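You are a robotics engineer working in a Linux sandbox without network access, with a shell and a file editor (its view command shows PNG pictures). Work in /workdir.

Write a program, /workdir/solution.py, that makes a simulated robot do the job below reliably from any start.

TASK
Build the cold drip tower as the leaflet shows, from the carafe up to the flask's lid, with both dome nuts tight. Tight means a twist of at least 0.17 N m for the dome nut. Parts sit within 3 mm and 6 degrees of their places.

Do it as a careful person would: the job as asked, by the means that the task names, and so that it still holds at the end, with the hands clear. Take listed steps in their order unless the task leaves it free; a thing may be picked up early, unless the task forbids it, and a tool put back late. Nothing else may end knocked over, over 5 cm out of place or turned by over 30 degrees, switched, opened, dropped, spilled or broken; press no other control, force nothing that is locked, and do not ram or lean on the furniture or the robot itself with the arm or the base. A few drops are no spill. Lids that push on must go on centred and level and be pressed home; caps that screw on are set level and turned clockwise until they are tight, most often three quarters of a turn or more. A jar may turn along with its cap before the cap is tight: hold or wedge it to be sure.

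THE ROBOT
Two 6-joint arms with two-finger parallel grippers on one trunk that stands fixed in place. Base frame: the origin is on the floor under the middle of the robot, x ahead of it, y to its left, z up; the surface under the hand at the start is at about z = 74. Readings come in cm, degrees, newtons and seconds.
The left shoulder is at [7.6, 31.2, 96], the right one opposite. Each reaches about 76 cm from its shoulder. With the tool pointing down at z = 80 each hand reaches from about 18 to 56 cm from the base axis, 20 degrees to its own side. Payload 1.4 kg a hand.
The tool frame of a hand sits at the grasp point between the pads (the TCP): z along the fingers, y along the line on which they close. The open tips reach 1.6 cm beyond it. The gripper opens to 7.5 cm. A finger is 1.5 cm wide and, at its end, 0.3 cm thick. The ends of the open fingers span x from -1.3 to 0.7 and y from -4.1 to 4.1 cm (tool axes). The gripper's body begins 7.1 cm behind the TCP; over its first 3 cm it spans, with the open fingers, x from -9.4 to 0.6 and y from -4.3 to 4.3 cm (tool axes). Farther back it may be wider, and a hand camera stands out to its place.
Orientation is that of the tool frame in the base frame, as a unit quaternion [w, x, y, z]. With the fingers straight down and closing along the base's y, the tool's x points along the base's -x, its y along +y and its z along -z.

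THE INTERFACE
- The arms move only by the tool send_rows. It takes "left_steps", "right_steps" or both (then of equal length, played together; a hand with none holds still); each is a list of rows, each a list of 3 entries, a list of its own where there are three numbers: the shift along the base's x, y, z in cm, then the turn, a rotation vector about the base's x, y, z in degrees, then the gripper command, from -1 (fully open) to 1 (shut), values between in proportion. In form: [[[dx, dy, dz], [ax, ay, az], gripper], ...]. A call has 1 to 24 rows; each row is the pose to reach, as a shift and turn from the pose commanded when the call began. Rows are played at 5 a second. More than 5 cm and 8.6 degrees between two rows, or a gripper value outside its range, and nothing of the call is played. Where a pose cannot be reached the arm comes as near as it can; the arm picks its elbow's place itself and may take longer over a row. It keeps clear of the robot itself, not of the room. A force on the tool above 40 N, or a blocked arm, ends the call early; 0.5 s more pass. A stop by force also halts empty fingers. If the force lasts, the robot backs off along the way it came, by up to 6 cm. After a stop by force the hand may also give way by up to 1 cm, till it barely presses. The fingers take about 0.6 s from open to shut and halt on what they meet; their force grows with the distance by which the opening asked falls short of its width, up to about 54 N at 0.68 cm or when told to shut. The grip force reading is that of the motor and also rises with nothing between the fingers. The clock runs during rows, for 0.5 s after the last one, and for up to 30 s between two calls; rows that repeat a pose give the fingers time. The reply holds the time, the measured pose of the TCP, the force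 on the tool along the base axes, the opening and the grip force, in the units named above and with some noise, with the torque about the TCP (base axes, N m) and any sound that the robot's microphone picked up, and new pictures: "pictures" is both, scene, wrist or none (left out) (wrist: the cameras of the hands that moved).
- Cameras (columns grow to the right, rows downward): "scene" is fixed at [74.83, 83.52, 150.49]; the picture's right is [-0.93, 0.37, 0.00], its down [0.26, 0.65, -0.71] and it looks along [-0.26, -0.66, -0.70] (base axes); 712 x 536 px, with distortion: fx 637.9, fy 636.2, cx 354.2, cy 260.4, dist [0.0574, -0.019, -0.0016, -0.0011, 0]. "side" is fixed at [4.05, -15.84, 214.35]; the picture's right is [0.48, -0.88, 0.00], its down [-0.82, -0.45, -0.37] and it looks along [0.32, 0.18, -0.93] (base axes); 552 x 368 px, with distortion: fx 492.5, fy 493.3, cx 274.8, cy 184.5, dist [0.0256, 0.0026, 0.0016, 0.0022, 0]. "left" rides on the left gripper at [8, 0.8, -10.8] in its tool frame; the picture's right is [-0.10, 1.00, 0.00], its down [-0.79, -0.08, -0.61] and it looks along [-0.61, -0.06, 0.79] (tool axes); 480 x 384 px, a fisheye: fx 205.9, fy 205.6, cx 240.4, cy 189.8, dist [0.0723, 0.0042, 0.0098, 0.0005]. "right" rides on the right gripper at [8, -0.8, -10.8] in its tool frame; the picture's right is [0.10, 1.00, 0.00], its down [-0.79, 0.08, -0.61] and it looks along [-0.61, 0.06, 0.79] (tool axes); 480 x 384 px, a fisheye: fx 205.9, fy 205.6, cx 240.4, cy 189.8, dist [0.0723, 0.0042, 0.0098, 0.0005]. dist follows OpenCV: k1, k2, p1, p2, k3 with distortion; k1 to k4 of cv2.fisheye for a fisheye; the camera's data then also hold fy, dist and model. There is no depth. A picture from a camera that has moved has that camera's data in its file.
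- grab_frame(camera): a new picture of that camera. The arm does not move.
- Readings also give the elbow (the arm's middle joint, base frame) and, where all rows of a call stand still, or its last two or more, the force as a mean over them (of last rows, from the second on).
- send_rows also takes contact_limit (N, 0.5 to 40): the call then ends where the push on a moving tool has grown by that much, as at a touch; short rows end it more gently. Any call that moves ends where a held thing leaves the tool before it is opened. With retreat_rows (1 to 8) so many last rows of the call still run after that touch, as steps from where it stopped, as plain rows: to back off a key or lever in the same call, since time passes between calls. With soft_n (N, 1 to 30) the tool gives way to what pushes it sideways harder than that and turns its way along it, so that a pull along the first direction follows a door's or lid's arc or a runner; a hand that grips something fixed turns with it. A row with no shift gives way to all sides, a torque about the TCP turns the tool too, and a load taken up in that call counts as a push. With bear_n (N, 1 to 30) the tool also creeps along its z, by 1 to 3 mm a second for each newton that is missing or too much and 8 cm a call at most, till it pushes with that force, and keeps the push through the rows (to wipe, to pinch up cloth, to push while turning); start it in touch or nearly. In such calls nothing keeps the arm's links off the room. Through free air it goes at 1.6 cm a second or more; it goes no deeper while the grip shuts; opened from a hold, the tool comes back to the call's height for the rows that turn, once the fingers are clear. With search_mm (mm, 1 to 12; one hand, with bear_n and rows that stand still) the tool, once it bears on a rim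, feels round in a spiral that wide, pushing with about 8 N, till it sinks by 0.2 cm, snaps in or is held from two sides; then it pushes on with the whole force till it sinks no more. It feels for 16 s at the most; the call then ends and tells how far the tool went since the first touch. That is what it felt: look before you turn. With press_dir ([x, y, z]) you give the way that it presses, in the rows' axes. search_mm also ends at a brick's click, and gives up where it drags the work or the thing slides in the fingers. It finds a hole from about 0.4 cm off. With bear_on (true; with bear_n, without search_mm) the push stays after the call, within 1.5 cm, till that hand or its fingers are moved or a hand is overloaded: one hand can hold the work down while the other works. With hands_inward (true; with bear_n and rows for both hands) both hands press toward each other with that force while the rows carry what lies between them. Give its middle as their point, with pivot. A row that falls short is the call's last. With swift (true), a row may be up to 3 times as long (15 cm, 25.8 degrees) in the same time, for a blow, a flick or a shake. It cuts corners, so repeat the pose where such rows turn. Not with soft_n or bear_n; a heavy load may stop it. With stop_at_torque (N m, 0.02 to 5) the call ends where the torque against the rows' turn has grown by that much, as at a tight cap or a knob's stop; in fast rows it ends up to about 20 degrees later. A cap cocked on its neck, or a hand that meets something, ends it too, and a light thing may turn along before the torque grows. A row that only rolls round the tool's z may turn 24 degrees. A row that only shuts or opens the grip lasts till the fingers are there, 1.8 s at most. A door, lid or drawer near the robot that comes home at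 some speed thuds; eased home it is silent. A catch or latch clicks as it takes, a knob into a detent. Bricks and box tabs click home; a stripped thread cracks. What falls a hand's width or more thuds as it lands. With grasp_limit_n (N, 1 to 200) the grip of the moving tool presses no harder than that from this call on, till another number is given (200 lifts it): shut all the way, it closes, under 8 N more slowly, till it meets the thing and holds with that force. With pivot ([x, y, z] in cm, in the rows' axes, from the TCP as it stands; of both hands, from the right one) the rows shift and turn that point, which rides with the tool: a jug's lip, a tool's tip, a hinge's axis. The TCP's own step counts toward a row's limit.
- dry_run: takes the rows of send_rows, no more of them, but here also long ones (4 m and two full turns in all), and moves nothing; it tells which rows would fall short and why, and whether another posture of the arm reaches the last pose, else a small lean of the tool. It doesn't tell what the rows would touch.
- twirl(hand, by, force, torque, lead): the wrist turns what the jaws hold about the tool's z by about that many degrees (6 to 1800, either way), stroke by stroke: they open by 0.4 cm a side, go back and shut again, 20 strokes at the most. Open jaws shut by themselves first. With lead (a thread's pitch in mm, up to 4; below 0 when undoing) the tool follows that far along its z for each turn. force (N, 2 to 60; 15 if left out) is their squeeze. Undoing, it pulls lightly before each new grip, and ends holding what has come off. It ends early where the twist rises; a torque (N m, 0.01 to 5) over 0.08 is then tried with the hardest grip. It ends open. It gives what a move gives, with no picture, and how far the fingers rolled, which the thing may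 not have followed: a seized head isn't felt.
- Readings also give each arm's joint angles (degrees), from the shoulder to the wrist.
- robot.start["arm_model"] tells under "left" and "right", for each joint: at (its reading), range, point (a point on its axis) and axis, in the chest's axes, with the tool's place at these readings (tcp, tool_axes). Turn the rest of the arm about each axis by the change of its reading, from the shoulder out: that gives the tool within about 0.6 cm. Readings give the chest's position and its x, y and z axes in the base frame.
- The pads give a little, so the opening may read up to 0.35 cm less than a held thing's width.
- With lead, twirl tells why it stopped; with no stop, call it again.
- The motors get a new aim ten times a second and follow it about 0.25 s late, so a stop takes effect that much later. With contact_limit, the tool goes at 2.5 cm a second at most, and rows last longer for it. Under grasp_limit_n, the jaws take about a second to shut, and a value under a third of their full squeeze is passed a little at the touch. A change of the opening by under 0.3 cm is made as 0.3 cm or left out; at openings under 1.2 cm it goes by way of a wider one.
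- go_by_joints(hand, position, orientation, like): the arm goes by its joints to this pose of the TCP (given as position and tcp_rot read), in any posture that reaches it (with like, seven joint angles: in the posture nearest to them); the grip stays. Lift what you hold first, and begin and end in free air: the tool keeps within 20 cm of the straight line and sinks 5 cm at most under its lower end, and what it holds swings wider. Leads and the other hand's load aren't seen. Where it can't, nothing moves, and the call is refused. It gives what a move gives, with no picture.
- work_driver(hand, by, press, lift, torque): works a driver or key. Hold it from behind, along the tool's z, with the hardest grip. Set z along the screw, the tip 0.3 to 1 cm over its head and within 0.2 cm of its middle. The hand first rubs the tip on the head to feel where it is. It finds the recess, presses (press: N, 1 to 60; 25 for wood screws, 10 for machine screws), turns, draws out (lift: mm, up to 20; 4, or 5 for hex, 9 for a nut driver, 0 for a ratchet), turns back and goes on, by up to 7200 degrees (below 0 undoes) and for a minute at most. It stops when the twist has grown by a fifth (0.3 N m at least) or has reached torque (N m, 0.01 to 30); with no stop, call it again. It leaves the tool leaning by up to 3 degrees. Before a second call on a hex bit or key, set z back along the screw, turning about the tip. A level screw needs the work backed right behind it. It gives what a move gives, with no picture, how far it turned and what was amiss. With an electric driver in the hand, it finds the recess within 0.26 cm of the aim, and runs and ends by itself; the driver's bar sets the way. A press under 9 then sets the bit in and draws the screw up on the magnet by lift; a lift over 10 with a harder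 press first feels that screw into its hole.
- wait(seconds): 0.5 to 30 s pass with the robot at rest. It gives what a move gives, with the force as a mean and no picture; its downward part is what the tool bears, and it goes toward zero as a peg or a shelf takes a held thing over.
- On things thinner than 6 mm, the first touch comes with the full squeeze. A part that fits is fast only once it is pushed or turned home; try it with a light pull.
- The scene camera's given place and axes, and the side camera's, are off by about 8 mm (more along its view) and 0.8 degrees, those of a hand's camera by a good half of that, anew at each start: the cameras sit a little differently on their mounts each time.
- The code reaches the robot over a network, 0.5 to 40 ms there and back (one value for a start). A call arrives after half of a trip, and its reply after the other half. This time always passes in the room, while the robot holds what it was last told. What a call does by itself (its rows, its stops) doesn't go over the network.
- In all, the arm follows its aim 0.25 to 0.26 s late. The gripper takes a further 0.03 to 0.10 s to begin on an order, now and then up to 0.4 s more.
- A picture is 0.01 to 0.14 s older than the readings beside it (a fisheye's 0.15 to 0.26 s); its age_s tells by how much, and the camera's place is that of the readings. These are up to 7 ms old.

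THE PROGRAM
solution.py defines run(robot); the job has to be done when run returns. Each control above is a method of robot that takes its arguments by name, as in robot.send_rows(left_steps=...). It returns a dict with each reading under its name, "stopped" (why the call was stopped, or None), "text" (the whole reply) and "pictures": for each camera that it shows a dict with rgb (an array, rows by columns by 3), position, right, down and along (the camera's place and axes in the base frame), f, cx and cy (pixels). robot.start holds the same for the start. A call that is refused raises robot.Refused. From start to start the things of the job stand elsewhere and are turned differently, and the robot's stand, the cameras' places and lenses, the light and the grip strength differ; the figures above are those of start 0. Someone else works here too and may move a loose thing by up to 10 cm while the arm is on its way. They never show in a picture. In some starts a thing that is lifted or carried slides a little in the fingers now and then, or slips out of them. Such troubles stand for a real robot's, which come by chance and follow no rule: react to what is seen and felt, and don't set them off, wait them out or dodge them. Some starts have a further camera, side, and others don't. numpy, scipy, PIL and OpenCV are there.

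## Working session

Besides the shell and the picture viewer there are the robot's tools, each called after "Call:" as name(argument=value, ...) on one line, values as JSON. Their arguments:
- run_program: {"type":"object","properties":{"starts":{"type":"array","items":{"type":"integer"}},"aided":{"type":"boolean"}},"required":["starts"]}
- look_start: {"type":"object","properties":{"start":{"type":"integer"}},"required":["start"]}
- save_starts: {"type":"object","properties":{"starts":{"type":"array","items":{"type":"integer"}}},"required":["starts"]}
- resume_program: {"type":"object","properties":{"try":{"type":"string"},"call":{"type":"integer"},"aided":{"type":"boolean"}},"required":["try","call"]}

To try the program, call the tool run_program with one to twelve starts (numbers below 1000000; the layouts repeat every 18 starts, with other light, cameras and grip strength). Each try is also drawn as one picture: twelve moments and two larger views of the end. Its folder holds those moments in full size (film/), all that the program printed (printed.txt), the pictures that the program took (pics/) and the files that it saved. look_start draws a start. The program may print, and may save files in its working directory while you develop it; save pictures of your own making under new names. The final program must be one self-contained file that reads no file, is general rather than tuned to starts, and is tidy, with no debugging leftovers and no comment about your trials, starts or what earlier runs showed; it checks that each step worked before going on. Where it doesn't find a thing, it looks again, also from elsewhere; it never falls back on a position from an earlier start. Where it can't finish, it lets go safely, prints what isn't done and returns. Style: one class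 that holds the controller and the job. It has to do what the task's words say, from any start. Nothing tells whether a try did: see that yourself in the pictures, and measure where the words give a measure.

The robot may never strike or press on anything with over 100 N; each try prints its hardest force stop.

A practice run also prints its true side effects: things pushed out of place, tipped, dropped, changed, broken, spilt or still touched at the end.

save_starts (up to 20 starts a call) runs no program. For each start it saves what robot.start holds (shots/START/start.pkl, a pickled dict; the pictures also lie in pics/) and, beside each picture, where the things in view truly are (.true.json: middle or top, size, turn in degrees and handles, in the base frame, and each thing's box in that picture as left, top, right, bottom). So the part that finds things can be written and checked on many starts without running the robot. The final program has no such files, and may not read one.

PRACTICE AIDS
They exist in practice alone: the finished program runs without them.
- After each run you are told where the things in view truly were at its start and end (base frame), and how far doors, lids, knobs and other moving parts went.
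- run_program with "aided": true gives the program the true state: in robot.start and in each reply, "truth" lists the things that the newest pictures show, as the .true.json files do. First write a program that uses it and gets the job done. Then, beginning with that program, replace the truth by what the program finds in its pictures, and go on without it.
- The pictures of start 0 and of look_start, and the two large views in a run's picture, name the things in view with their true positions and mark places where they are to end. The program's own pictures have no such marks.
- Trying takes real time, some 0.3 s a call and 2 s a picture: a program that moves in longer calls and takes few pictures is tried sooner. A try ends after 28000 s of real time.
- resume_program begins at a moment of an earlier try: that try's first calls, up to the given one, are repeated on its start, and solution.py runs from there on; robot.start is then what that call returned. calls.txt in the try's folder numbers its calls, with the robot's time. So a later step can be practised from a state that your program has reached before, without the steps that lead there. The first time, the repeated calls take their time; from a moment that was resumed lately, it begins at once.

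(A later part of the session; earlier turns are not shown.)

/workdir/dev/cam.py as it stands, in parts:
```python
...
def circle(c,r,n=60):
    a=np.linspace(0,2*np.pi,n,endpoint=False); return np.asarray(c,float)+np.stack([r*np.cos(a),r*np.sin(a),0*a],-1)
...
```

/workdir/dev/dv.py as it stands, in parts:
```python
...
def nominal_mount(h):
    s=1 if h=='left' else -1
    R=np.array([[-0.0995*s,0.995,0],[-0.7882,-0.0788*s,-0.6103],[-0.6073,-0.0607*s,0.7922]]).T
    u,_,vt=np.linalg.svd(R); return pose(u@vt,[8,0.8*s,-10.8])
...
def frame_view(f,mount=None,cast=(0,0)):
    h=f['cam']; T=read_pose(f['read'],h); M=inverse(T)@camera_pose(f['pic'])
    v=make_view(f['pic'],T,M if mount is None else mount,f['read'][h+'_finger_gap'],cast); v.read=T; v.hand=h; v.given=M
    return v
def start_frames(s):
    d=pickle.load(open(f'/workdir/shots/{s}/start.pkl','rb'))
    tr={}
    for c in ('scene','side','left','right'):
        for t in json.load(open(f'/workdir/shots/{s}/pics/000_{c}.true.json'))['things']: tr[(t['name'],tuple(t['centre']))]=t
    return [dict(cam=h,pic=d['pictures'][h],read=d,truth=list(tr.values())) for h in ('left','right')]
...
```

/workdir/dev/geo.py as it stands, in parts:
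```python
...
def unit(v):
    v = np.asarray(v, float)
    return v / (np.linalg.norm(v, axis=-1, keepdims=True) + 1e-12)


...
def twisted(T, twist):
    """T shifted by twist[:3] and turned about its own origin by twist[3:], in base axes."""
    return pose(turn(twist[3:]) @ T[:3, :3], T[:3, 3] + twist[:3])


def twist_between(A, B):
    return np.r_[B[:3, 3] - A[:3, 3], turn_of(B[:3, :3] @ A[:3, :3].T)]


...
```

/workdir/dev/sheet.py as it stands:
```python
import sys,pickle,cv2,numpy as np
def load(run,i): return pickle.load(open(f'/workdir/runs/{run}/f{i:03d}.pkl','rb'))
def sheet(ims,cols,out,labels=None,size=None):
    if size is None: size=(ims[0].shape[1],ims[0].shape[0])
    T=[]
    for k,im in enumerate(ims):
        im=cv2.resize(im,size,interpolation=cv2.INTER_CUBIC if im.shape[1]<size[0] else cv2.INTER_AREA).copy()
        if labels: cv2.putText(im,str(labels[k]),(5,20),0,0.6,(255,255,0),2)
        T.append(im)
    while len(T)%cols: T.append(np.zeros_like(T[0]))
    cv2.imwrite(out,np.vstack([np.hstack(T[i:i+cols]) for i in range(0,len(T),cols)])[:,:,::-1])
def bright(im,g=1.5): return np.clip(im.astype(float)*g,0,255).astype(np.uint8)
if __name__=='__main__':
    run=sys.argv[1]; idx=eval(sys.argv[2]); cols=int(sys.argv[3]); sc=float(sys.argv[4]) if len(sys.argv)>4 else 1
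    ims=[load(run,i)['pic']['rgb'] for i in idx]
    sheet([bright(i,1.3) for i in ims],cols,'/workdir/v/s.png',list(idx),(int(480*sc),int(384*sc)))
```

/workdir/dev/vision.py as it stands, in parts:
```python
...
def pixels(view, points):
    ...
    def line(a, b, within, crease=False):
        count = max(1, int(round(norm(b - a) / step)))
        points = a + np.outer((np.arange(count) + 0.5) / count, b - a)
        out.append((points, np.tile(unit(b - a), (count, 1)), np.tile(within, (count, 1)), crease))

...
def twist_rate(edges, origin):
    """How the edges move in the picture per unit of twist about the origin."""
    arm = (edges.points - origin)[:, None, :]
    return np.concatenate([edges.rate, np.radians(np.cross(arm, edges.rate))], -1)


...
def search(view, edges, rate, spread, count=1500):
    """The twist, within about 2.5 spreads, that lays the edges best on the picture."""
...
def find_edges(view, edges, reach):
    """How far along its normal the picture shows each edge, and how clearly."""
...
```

View /workdir/v/s.png

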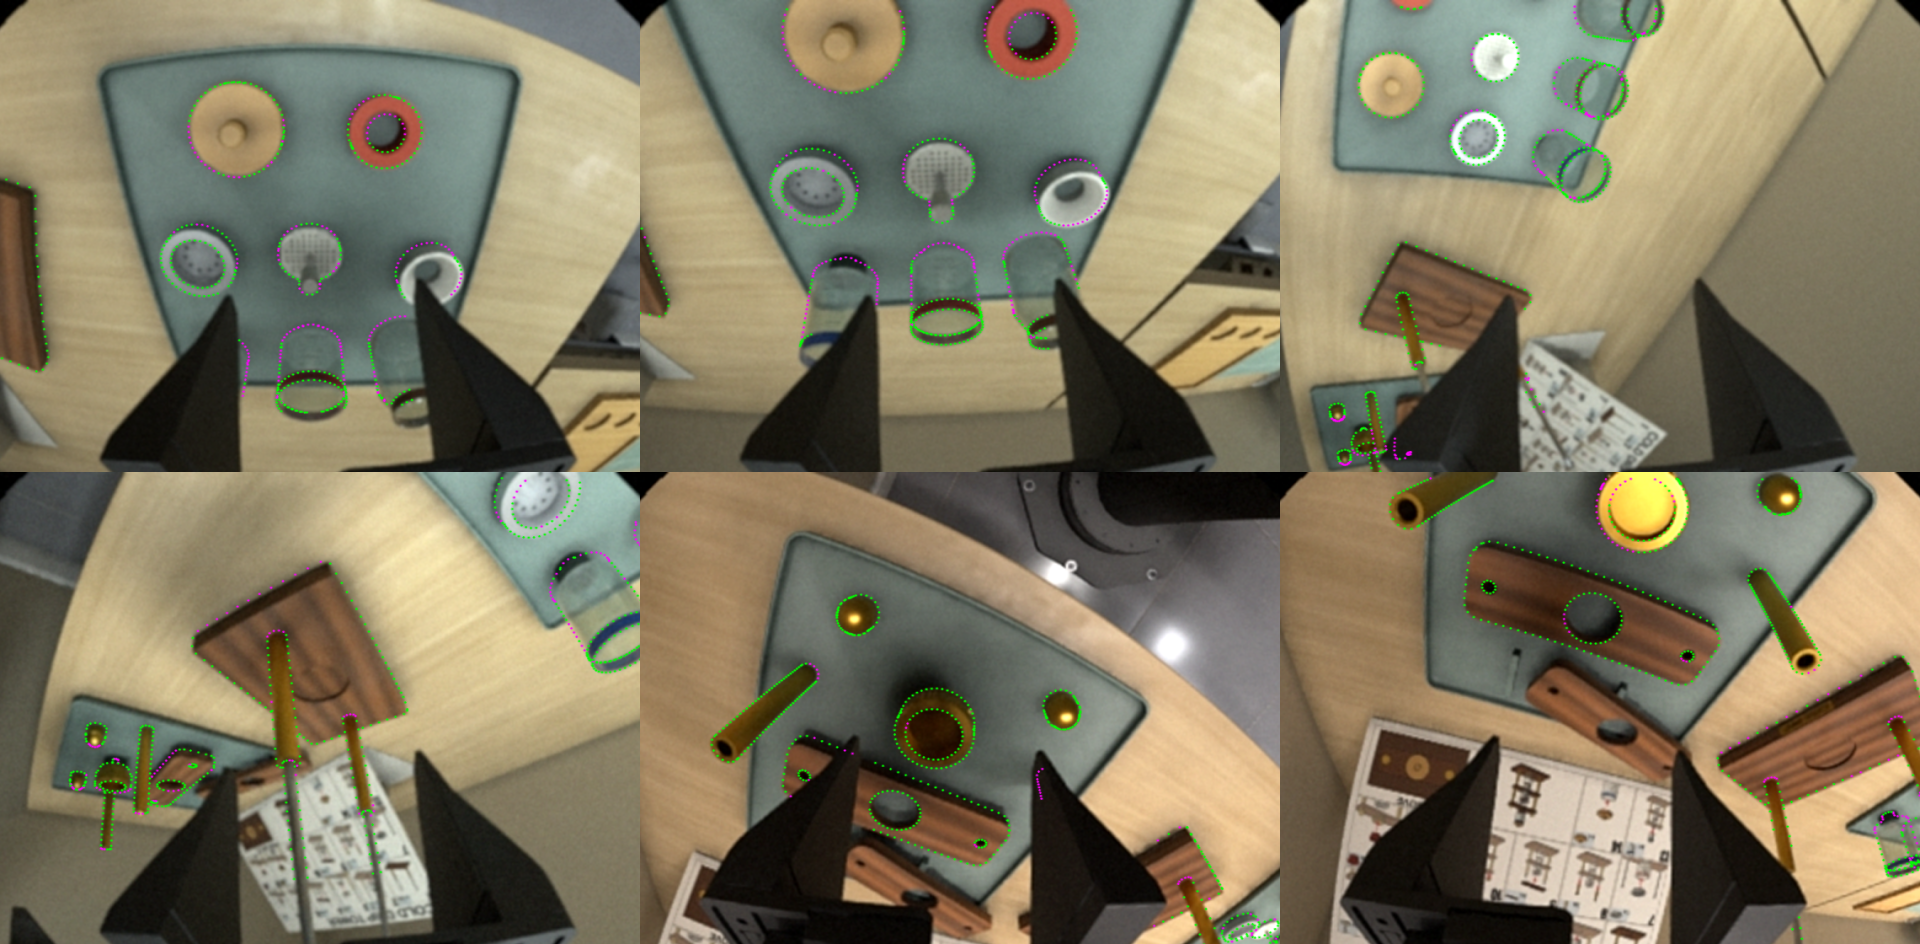

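```bash
cd /workdir
cat > dev/fitfingers.py <<'EOF'
from dv import *
from scipy.optimize import least_squares
from scipy.sparse import lil_matrix
groups=[]
for s in range(18):
    for f in start_frames(s): groups.append([f])
groups.append([load('007_start12',i) for i in (6,7,8,9)])
groups.append([load('005_start6',i) for i in range(24)])
groups.append([load('005_start6',i) for i in range(24,33)])
V=[[frame_view(f,nominal_mount(f['cam'])) for f in g] for g in groups]
print('given mount', np.array([twist_between(g[0].mount,g[0].given) for g in V]).mean(0), np.array([twist_between(g[0].mount,g[0].given) for g in V]).std(0))
ZO=np.array([1.3,0.3,-0.8,-2.0,-3.2,-4.2]); ZI=np.array([1.3,0.3,-0.8,-2.0,-3.0])
p0=np.r_[0.35,0.65,1.0,1.6,2.2,2.7, -0.3,-1.1,-2.2,-3.6,-5.0, 1.62]
def model(p,gap):
    P=[];Tn=[];O=[]
    for s in(-1,1):
        out=np.c_[np.full(6,.6),s*(gap/2+p[:6]),ZO]; inn=np.c_[p[6:11],np.full(5,s*gap/2),ZI]
        for line,o in((out,[0,s,0]),(inn,[0,-s,0])):
            for a,b in zip(line,line[1:]):
                for t in(.125,.375,.625,.875): P.append(a+t*(b-a)); Tn.append(b-a); O.append(o)
        P.append([.5,s*(gap/2+.12),p[11]]); Tn.append([0,1,0]); O.append([0,0,1])
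    return np.array(P),unit(np.array(Tn)),np.array(O,float)
def E(v,p,x):
    v.T=np.eye(4); v.mount=twisted(nominal_mount(v.hand),x)
    P,Tn,O=model(p,v.gap); uv=pixels(v,P); n=unit((pixels(v,P+.01*Tn)-uv)[:,::-1]*[1,-1]); n*=np.sign((n*(pixels(v,P+.01*O)-uv)).sum(1))[:,None]
    rate=np.stack([(pixels(v,P+.01*a)-uv)*100 for a in np.eye(3)],-1)
    return Record(points=P,uv=uv,normal=n,rate=rate,colours=np.tile([0,0,9,9,0,3.9],(len(P),1)))
X=np.zeros((len(V),6)); p=p0.copy(); sg=np.array([.27,.27,.27,.27,.27,.27])
for k,g in enumerate(V):
    e=E(g[0],p,X[k]); X[k]=search(g[0],e,-twist_rate(e,g[0].mount[:3,3]),sg)
for it,reach in enumerate((6,4,3,2,2)):
    M=[]
    for k,g in enumerate(V):
        for v in g:
            e=E(v,p,X[k]); o,c=find_edges(v,e,reach); M.append((k,v,e.uv+o[:,None]*e.normal,e.normal,c))
    def res(z):
        q=z[:len(p)]; Y=z[len(p):].reshape(-1,6); r=[]
        for k,v,t,n,c in M:
            v.mount=twisted(nominal_mount(v.hand),Y[k]); r.append(((pixels(v,model(q,v.gap)[0])-t)*n).sum(1)*np.sqrt(c)/.5/(1 if len(V[k])<5 else 1.5))
        return np.r_[np.concatenate(r),(Y/sg).ravel()*.5,(q-p0)/2]
    N=len(M[0][2]); S=lil_matrix((N*len(M)+X.size+len(p),len(p)+X.size))
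    for i,m in enumerate(M): S[i*N:(i+1)*N,:len(p)]=1; S[i*N:(i+1)*N,len(p)+6*m[0]:len(p)+6*m[0]+6]=1
    for j in range(X.size): S[N*len(M)+j,len(p)+j]=1
    for j in range(len(p)): S[N*len(M)+X.size+j,j]=1
    r=least_squares(res,np.r_[p,X.ravel()],jac_sparsity=S,loss='cauchy',f_scale=1.5,max_nfev=15)
    p=r.x[:len(p)]; X=r.x[len(p):].reshape(-1,6); print(p,np.median(np.abs(r.fun[:N*len(M)]))*.5)
print(X[0:36:2].mean(0),X[1:36:2].mean(0),X.std(0)); print(X[[0,1,24,36,12,37,13,38]])
ims=[]
for k,j in((0,0),(5,0),(36,2),(37,2)):
    v=V[k][j]; e=E(v,p,X[k]); im=cv2.resize((255*(v.rgb/255)**.6).astype(np.uint8),None,fx=3,fy=3,interpolation=cv2.INTER_CUBIC)
    for u in e.uv: cv2.circle(im,tuple(int(a) for a in np.round(((u+.5)*3-.5)*16)),16,(0,255,0),-1,cv2.LINE_AA,4)
    ims.append(im[450:900,330:1200])
sheet(ims,2,'/workdir/v/s.png')
EOF
time python3 dev/fitfingers.py
```

```text
given mount [-0.02  0.02  0.06  0.01 -0.14  0.05] [0.08 0.07 0.07 0.06 0.07 0.13]
[ 0.62  0.78  1.08  1.6   2.09  2.51 -0.47 -1.36 -2.23 -3.28 -4.92  1.7 ] 0.34030713535264534
[ 0.62  0.76  1.06  1.59  2.09  2.5  -0.53 -1.52 -2.25 -3.12 -4.86  1.75] 0.28081602095570496
[ 0.61  0.75  1.05  1.58  2.08  2.49 -0.59 -1.59 -2.28 -3.05 -4.81  1.79] 0.2622065543151304
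[ 0.6   0.75  1.04  1.57  2.07  2.48 -0.65 -1.63 -2.31 -3.02 -4.77  1.81] 0.23423793734922221
[ 0.59  0.75  1.03  1.56  2.06  2.48 -0.69 -1.65 -2.33 -3.   -4.73  1.83] 0.23540243009439776
[ 0.27  0.04  0.37  0.07 -0.12 -0.04] [ 0.18  0.05  0.38 -0.14 -0.19  0.09] [0.33 0.28 0.34 0.25 0.2  0.22]
[[ 0.27 -0.06  0.91  0.28 -0.23  0.01]
 [ 0.02  0.55  0.09 -0.29 -0.42  0.07]
 [ 0.7  -0.5   0.25 -0.05 -0.62  0.26]
 [ 0.62 -0.5   0.27  0.07 -0.09  0.13]
 [ 0.09 -0.16  0.21  0.47 -0.23 -0.21]
 [ 0.08 -0.11  0.3   0.69 -0.25 -0.13]
 [ 0.4   0.04  0.12 -0.05 -0.31  0.3 ]
 [ 0.26 -0.03  0.4  -0.19  0.02 -0.02]]
real	0m39.485s
user	0m38.098s
sys	0m0.740s
```

View /workdir/v/s.png

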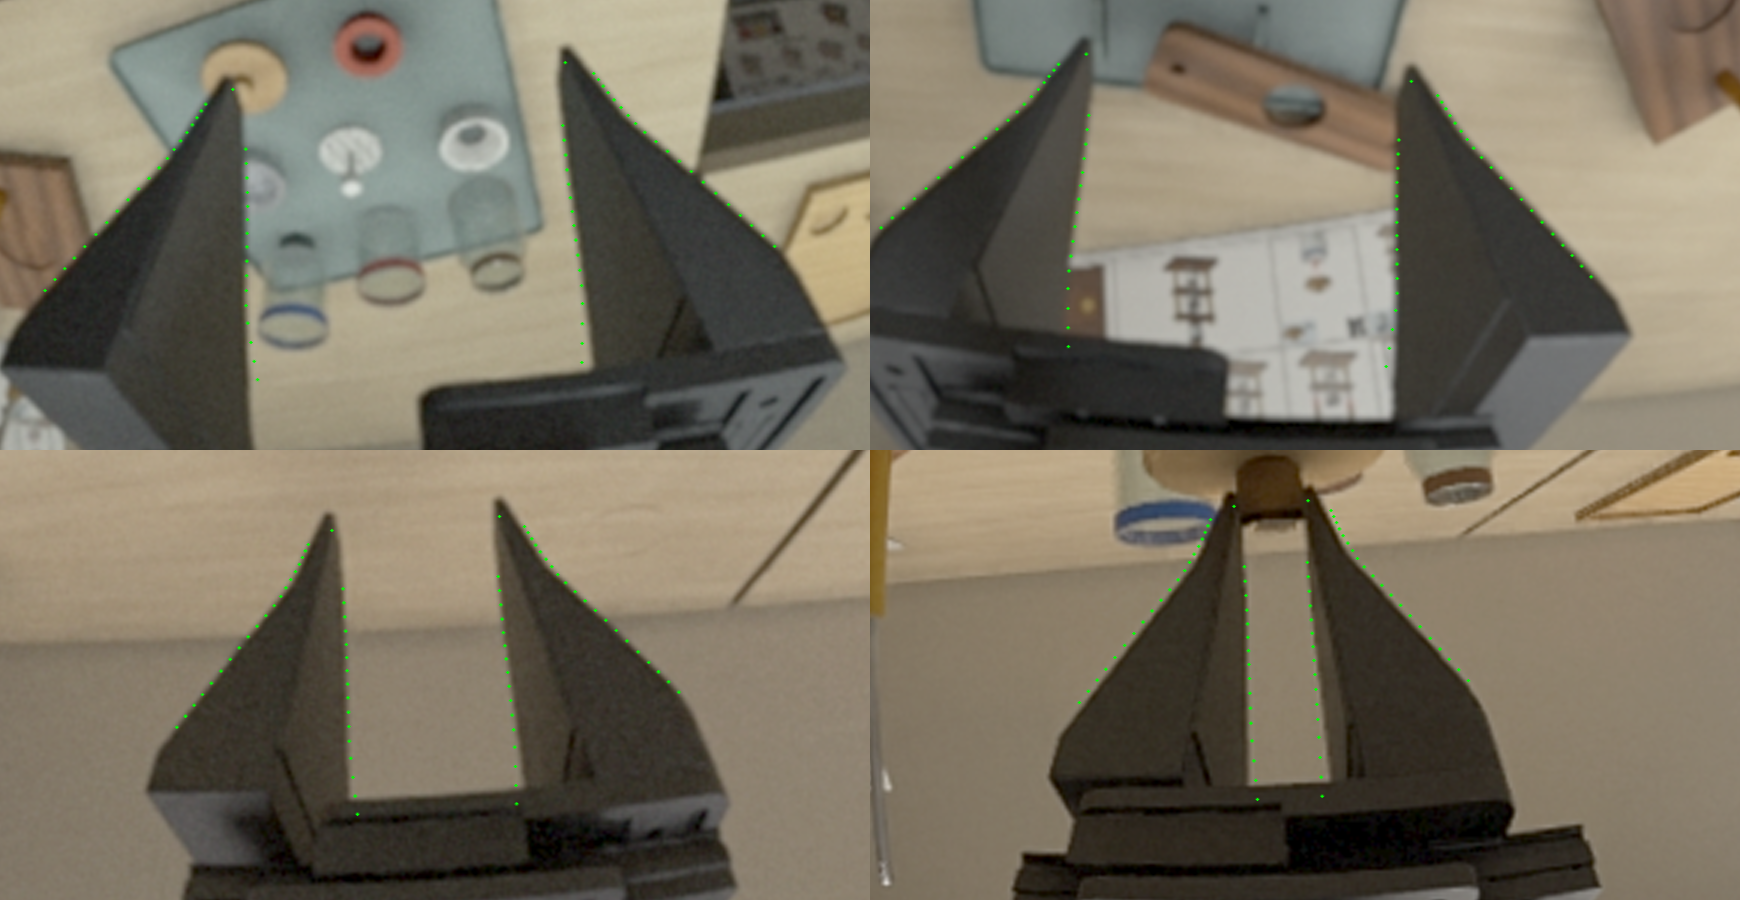

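```bash
cd /workdir; ls -la . dev runs; wc -l dev/*.py
```

```text
.:
total 40
drwxr-xr-x  8 agent agent 4096 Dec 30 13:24 .
drwxr-xr-x 22 root  root  4096 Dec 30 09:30 ..
drwxr-xr-x  3 agent agent 4096 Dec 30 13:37 dev
drwxr-xr-x  2 agent agent 4096 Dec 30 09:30 pics
drwxr-xr-x  8 agent agent 4096 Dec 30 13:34 runs
drwxr-xr-x 20 agent agent 4096 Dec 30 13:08 shots
-rw-r--r--  1 agent agent  614 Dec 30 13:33 solution.py
drwxr-xr-x  3 agent agent 4096 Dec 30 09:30 start0
drwxr-xr-x  2 agent agent 4096 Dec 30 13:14 v

dev:
total 64
drwxr-xr-x 3 agent agent  4096 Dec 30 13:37 .
drwxr-xr-x 8 agent agent  4096 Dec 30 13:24 ..
drwxr-xr-x 2 agent agent  4096 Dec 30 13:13 __pycache__
-rw-r--r-- 1 agent agent  3259 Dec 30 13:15 cam.py
-rw-r--r-- 1 agent agent  2770 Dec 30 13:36 dv.py
-rw-r--r-- 1 agent agent  3219 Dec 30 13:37 fitfingers.py
-rw-r--r-- 1 agent agent  2274 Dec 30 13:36 geo.py
-rw-r--r-- 1 agent agent  2547 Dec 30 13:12 kin.py
-rw-r--r-- 1 agent agent  2396 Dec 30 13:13 lab.py
-rw-r--r-- 1 agent agent  4213 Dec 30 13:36 shapes.py
-rw-r--r-- 1 agent agent   994 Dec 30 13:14 sheet.py
-rw-r--r-- 1 agent agent 12780 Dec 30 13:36 vision.py

runs:
total 32
drwxr-xr-x 8 agent agent 4096 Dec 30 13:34 .
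drwxr-xr-x 8 agent agent 4096 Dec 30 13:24 ..
drwxr-xr-x 4 agent agent 4096 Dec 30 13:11 002_start0
drwxr-xr-x 4 agent agent 4096 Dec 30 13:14 003_start0
drwxr-xr-x 4 agent agent 4096 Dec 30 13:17 004_start0
drwxr-xr-x 4 agent agent 4096 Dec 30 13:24 005_start6
drwxr-xr-x 4 agent agent 4096 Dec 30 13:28 006_start0
drwxr-xr-x 4 agent agent 4096 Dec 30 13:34 007_start12
   59 dev/cam.py
   48 dev/dv.py
   53 dev/fitfingers.py
   98 dev/geo.py
   59 dev/kin.py
   48 dev/lab.py
   79 dev/shapes.py
   16 dev/sheet.py
  239 dev/vision.py
  699 total
```

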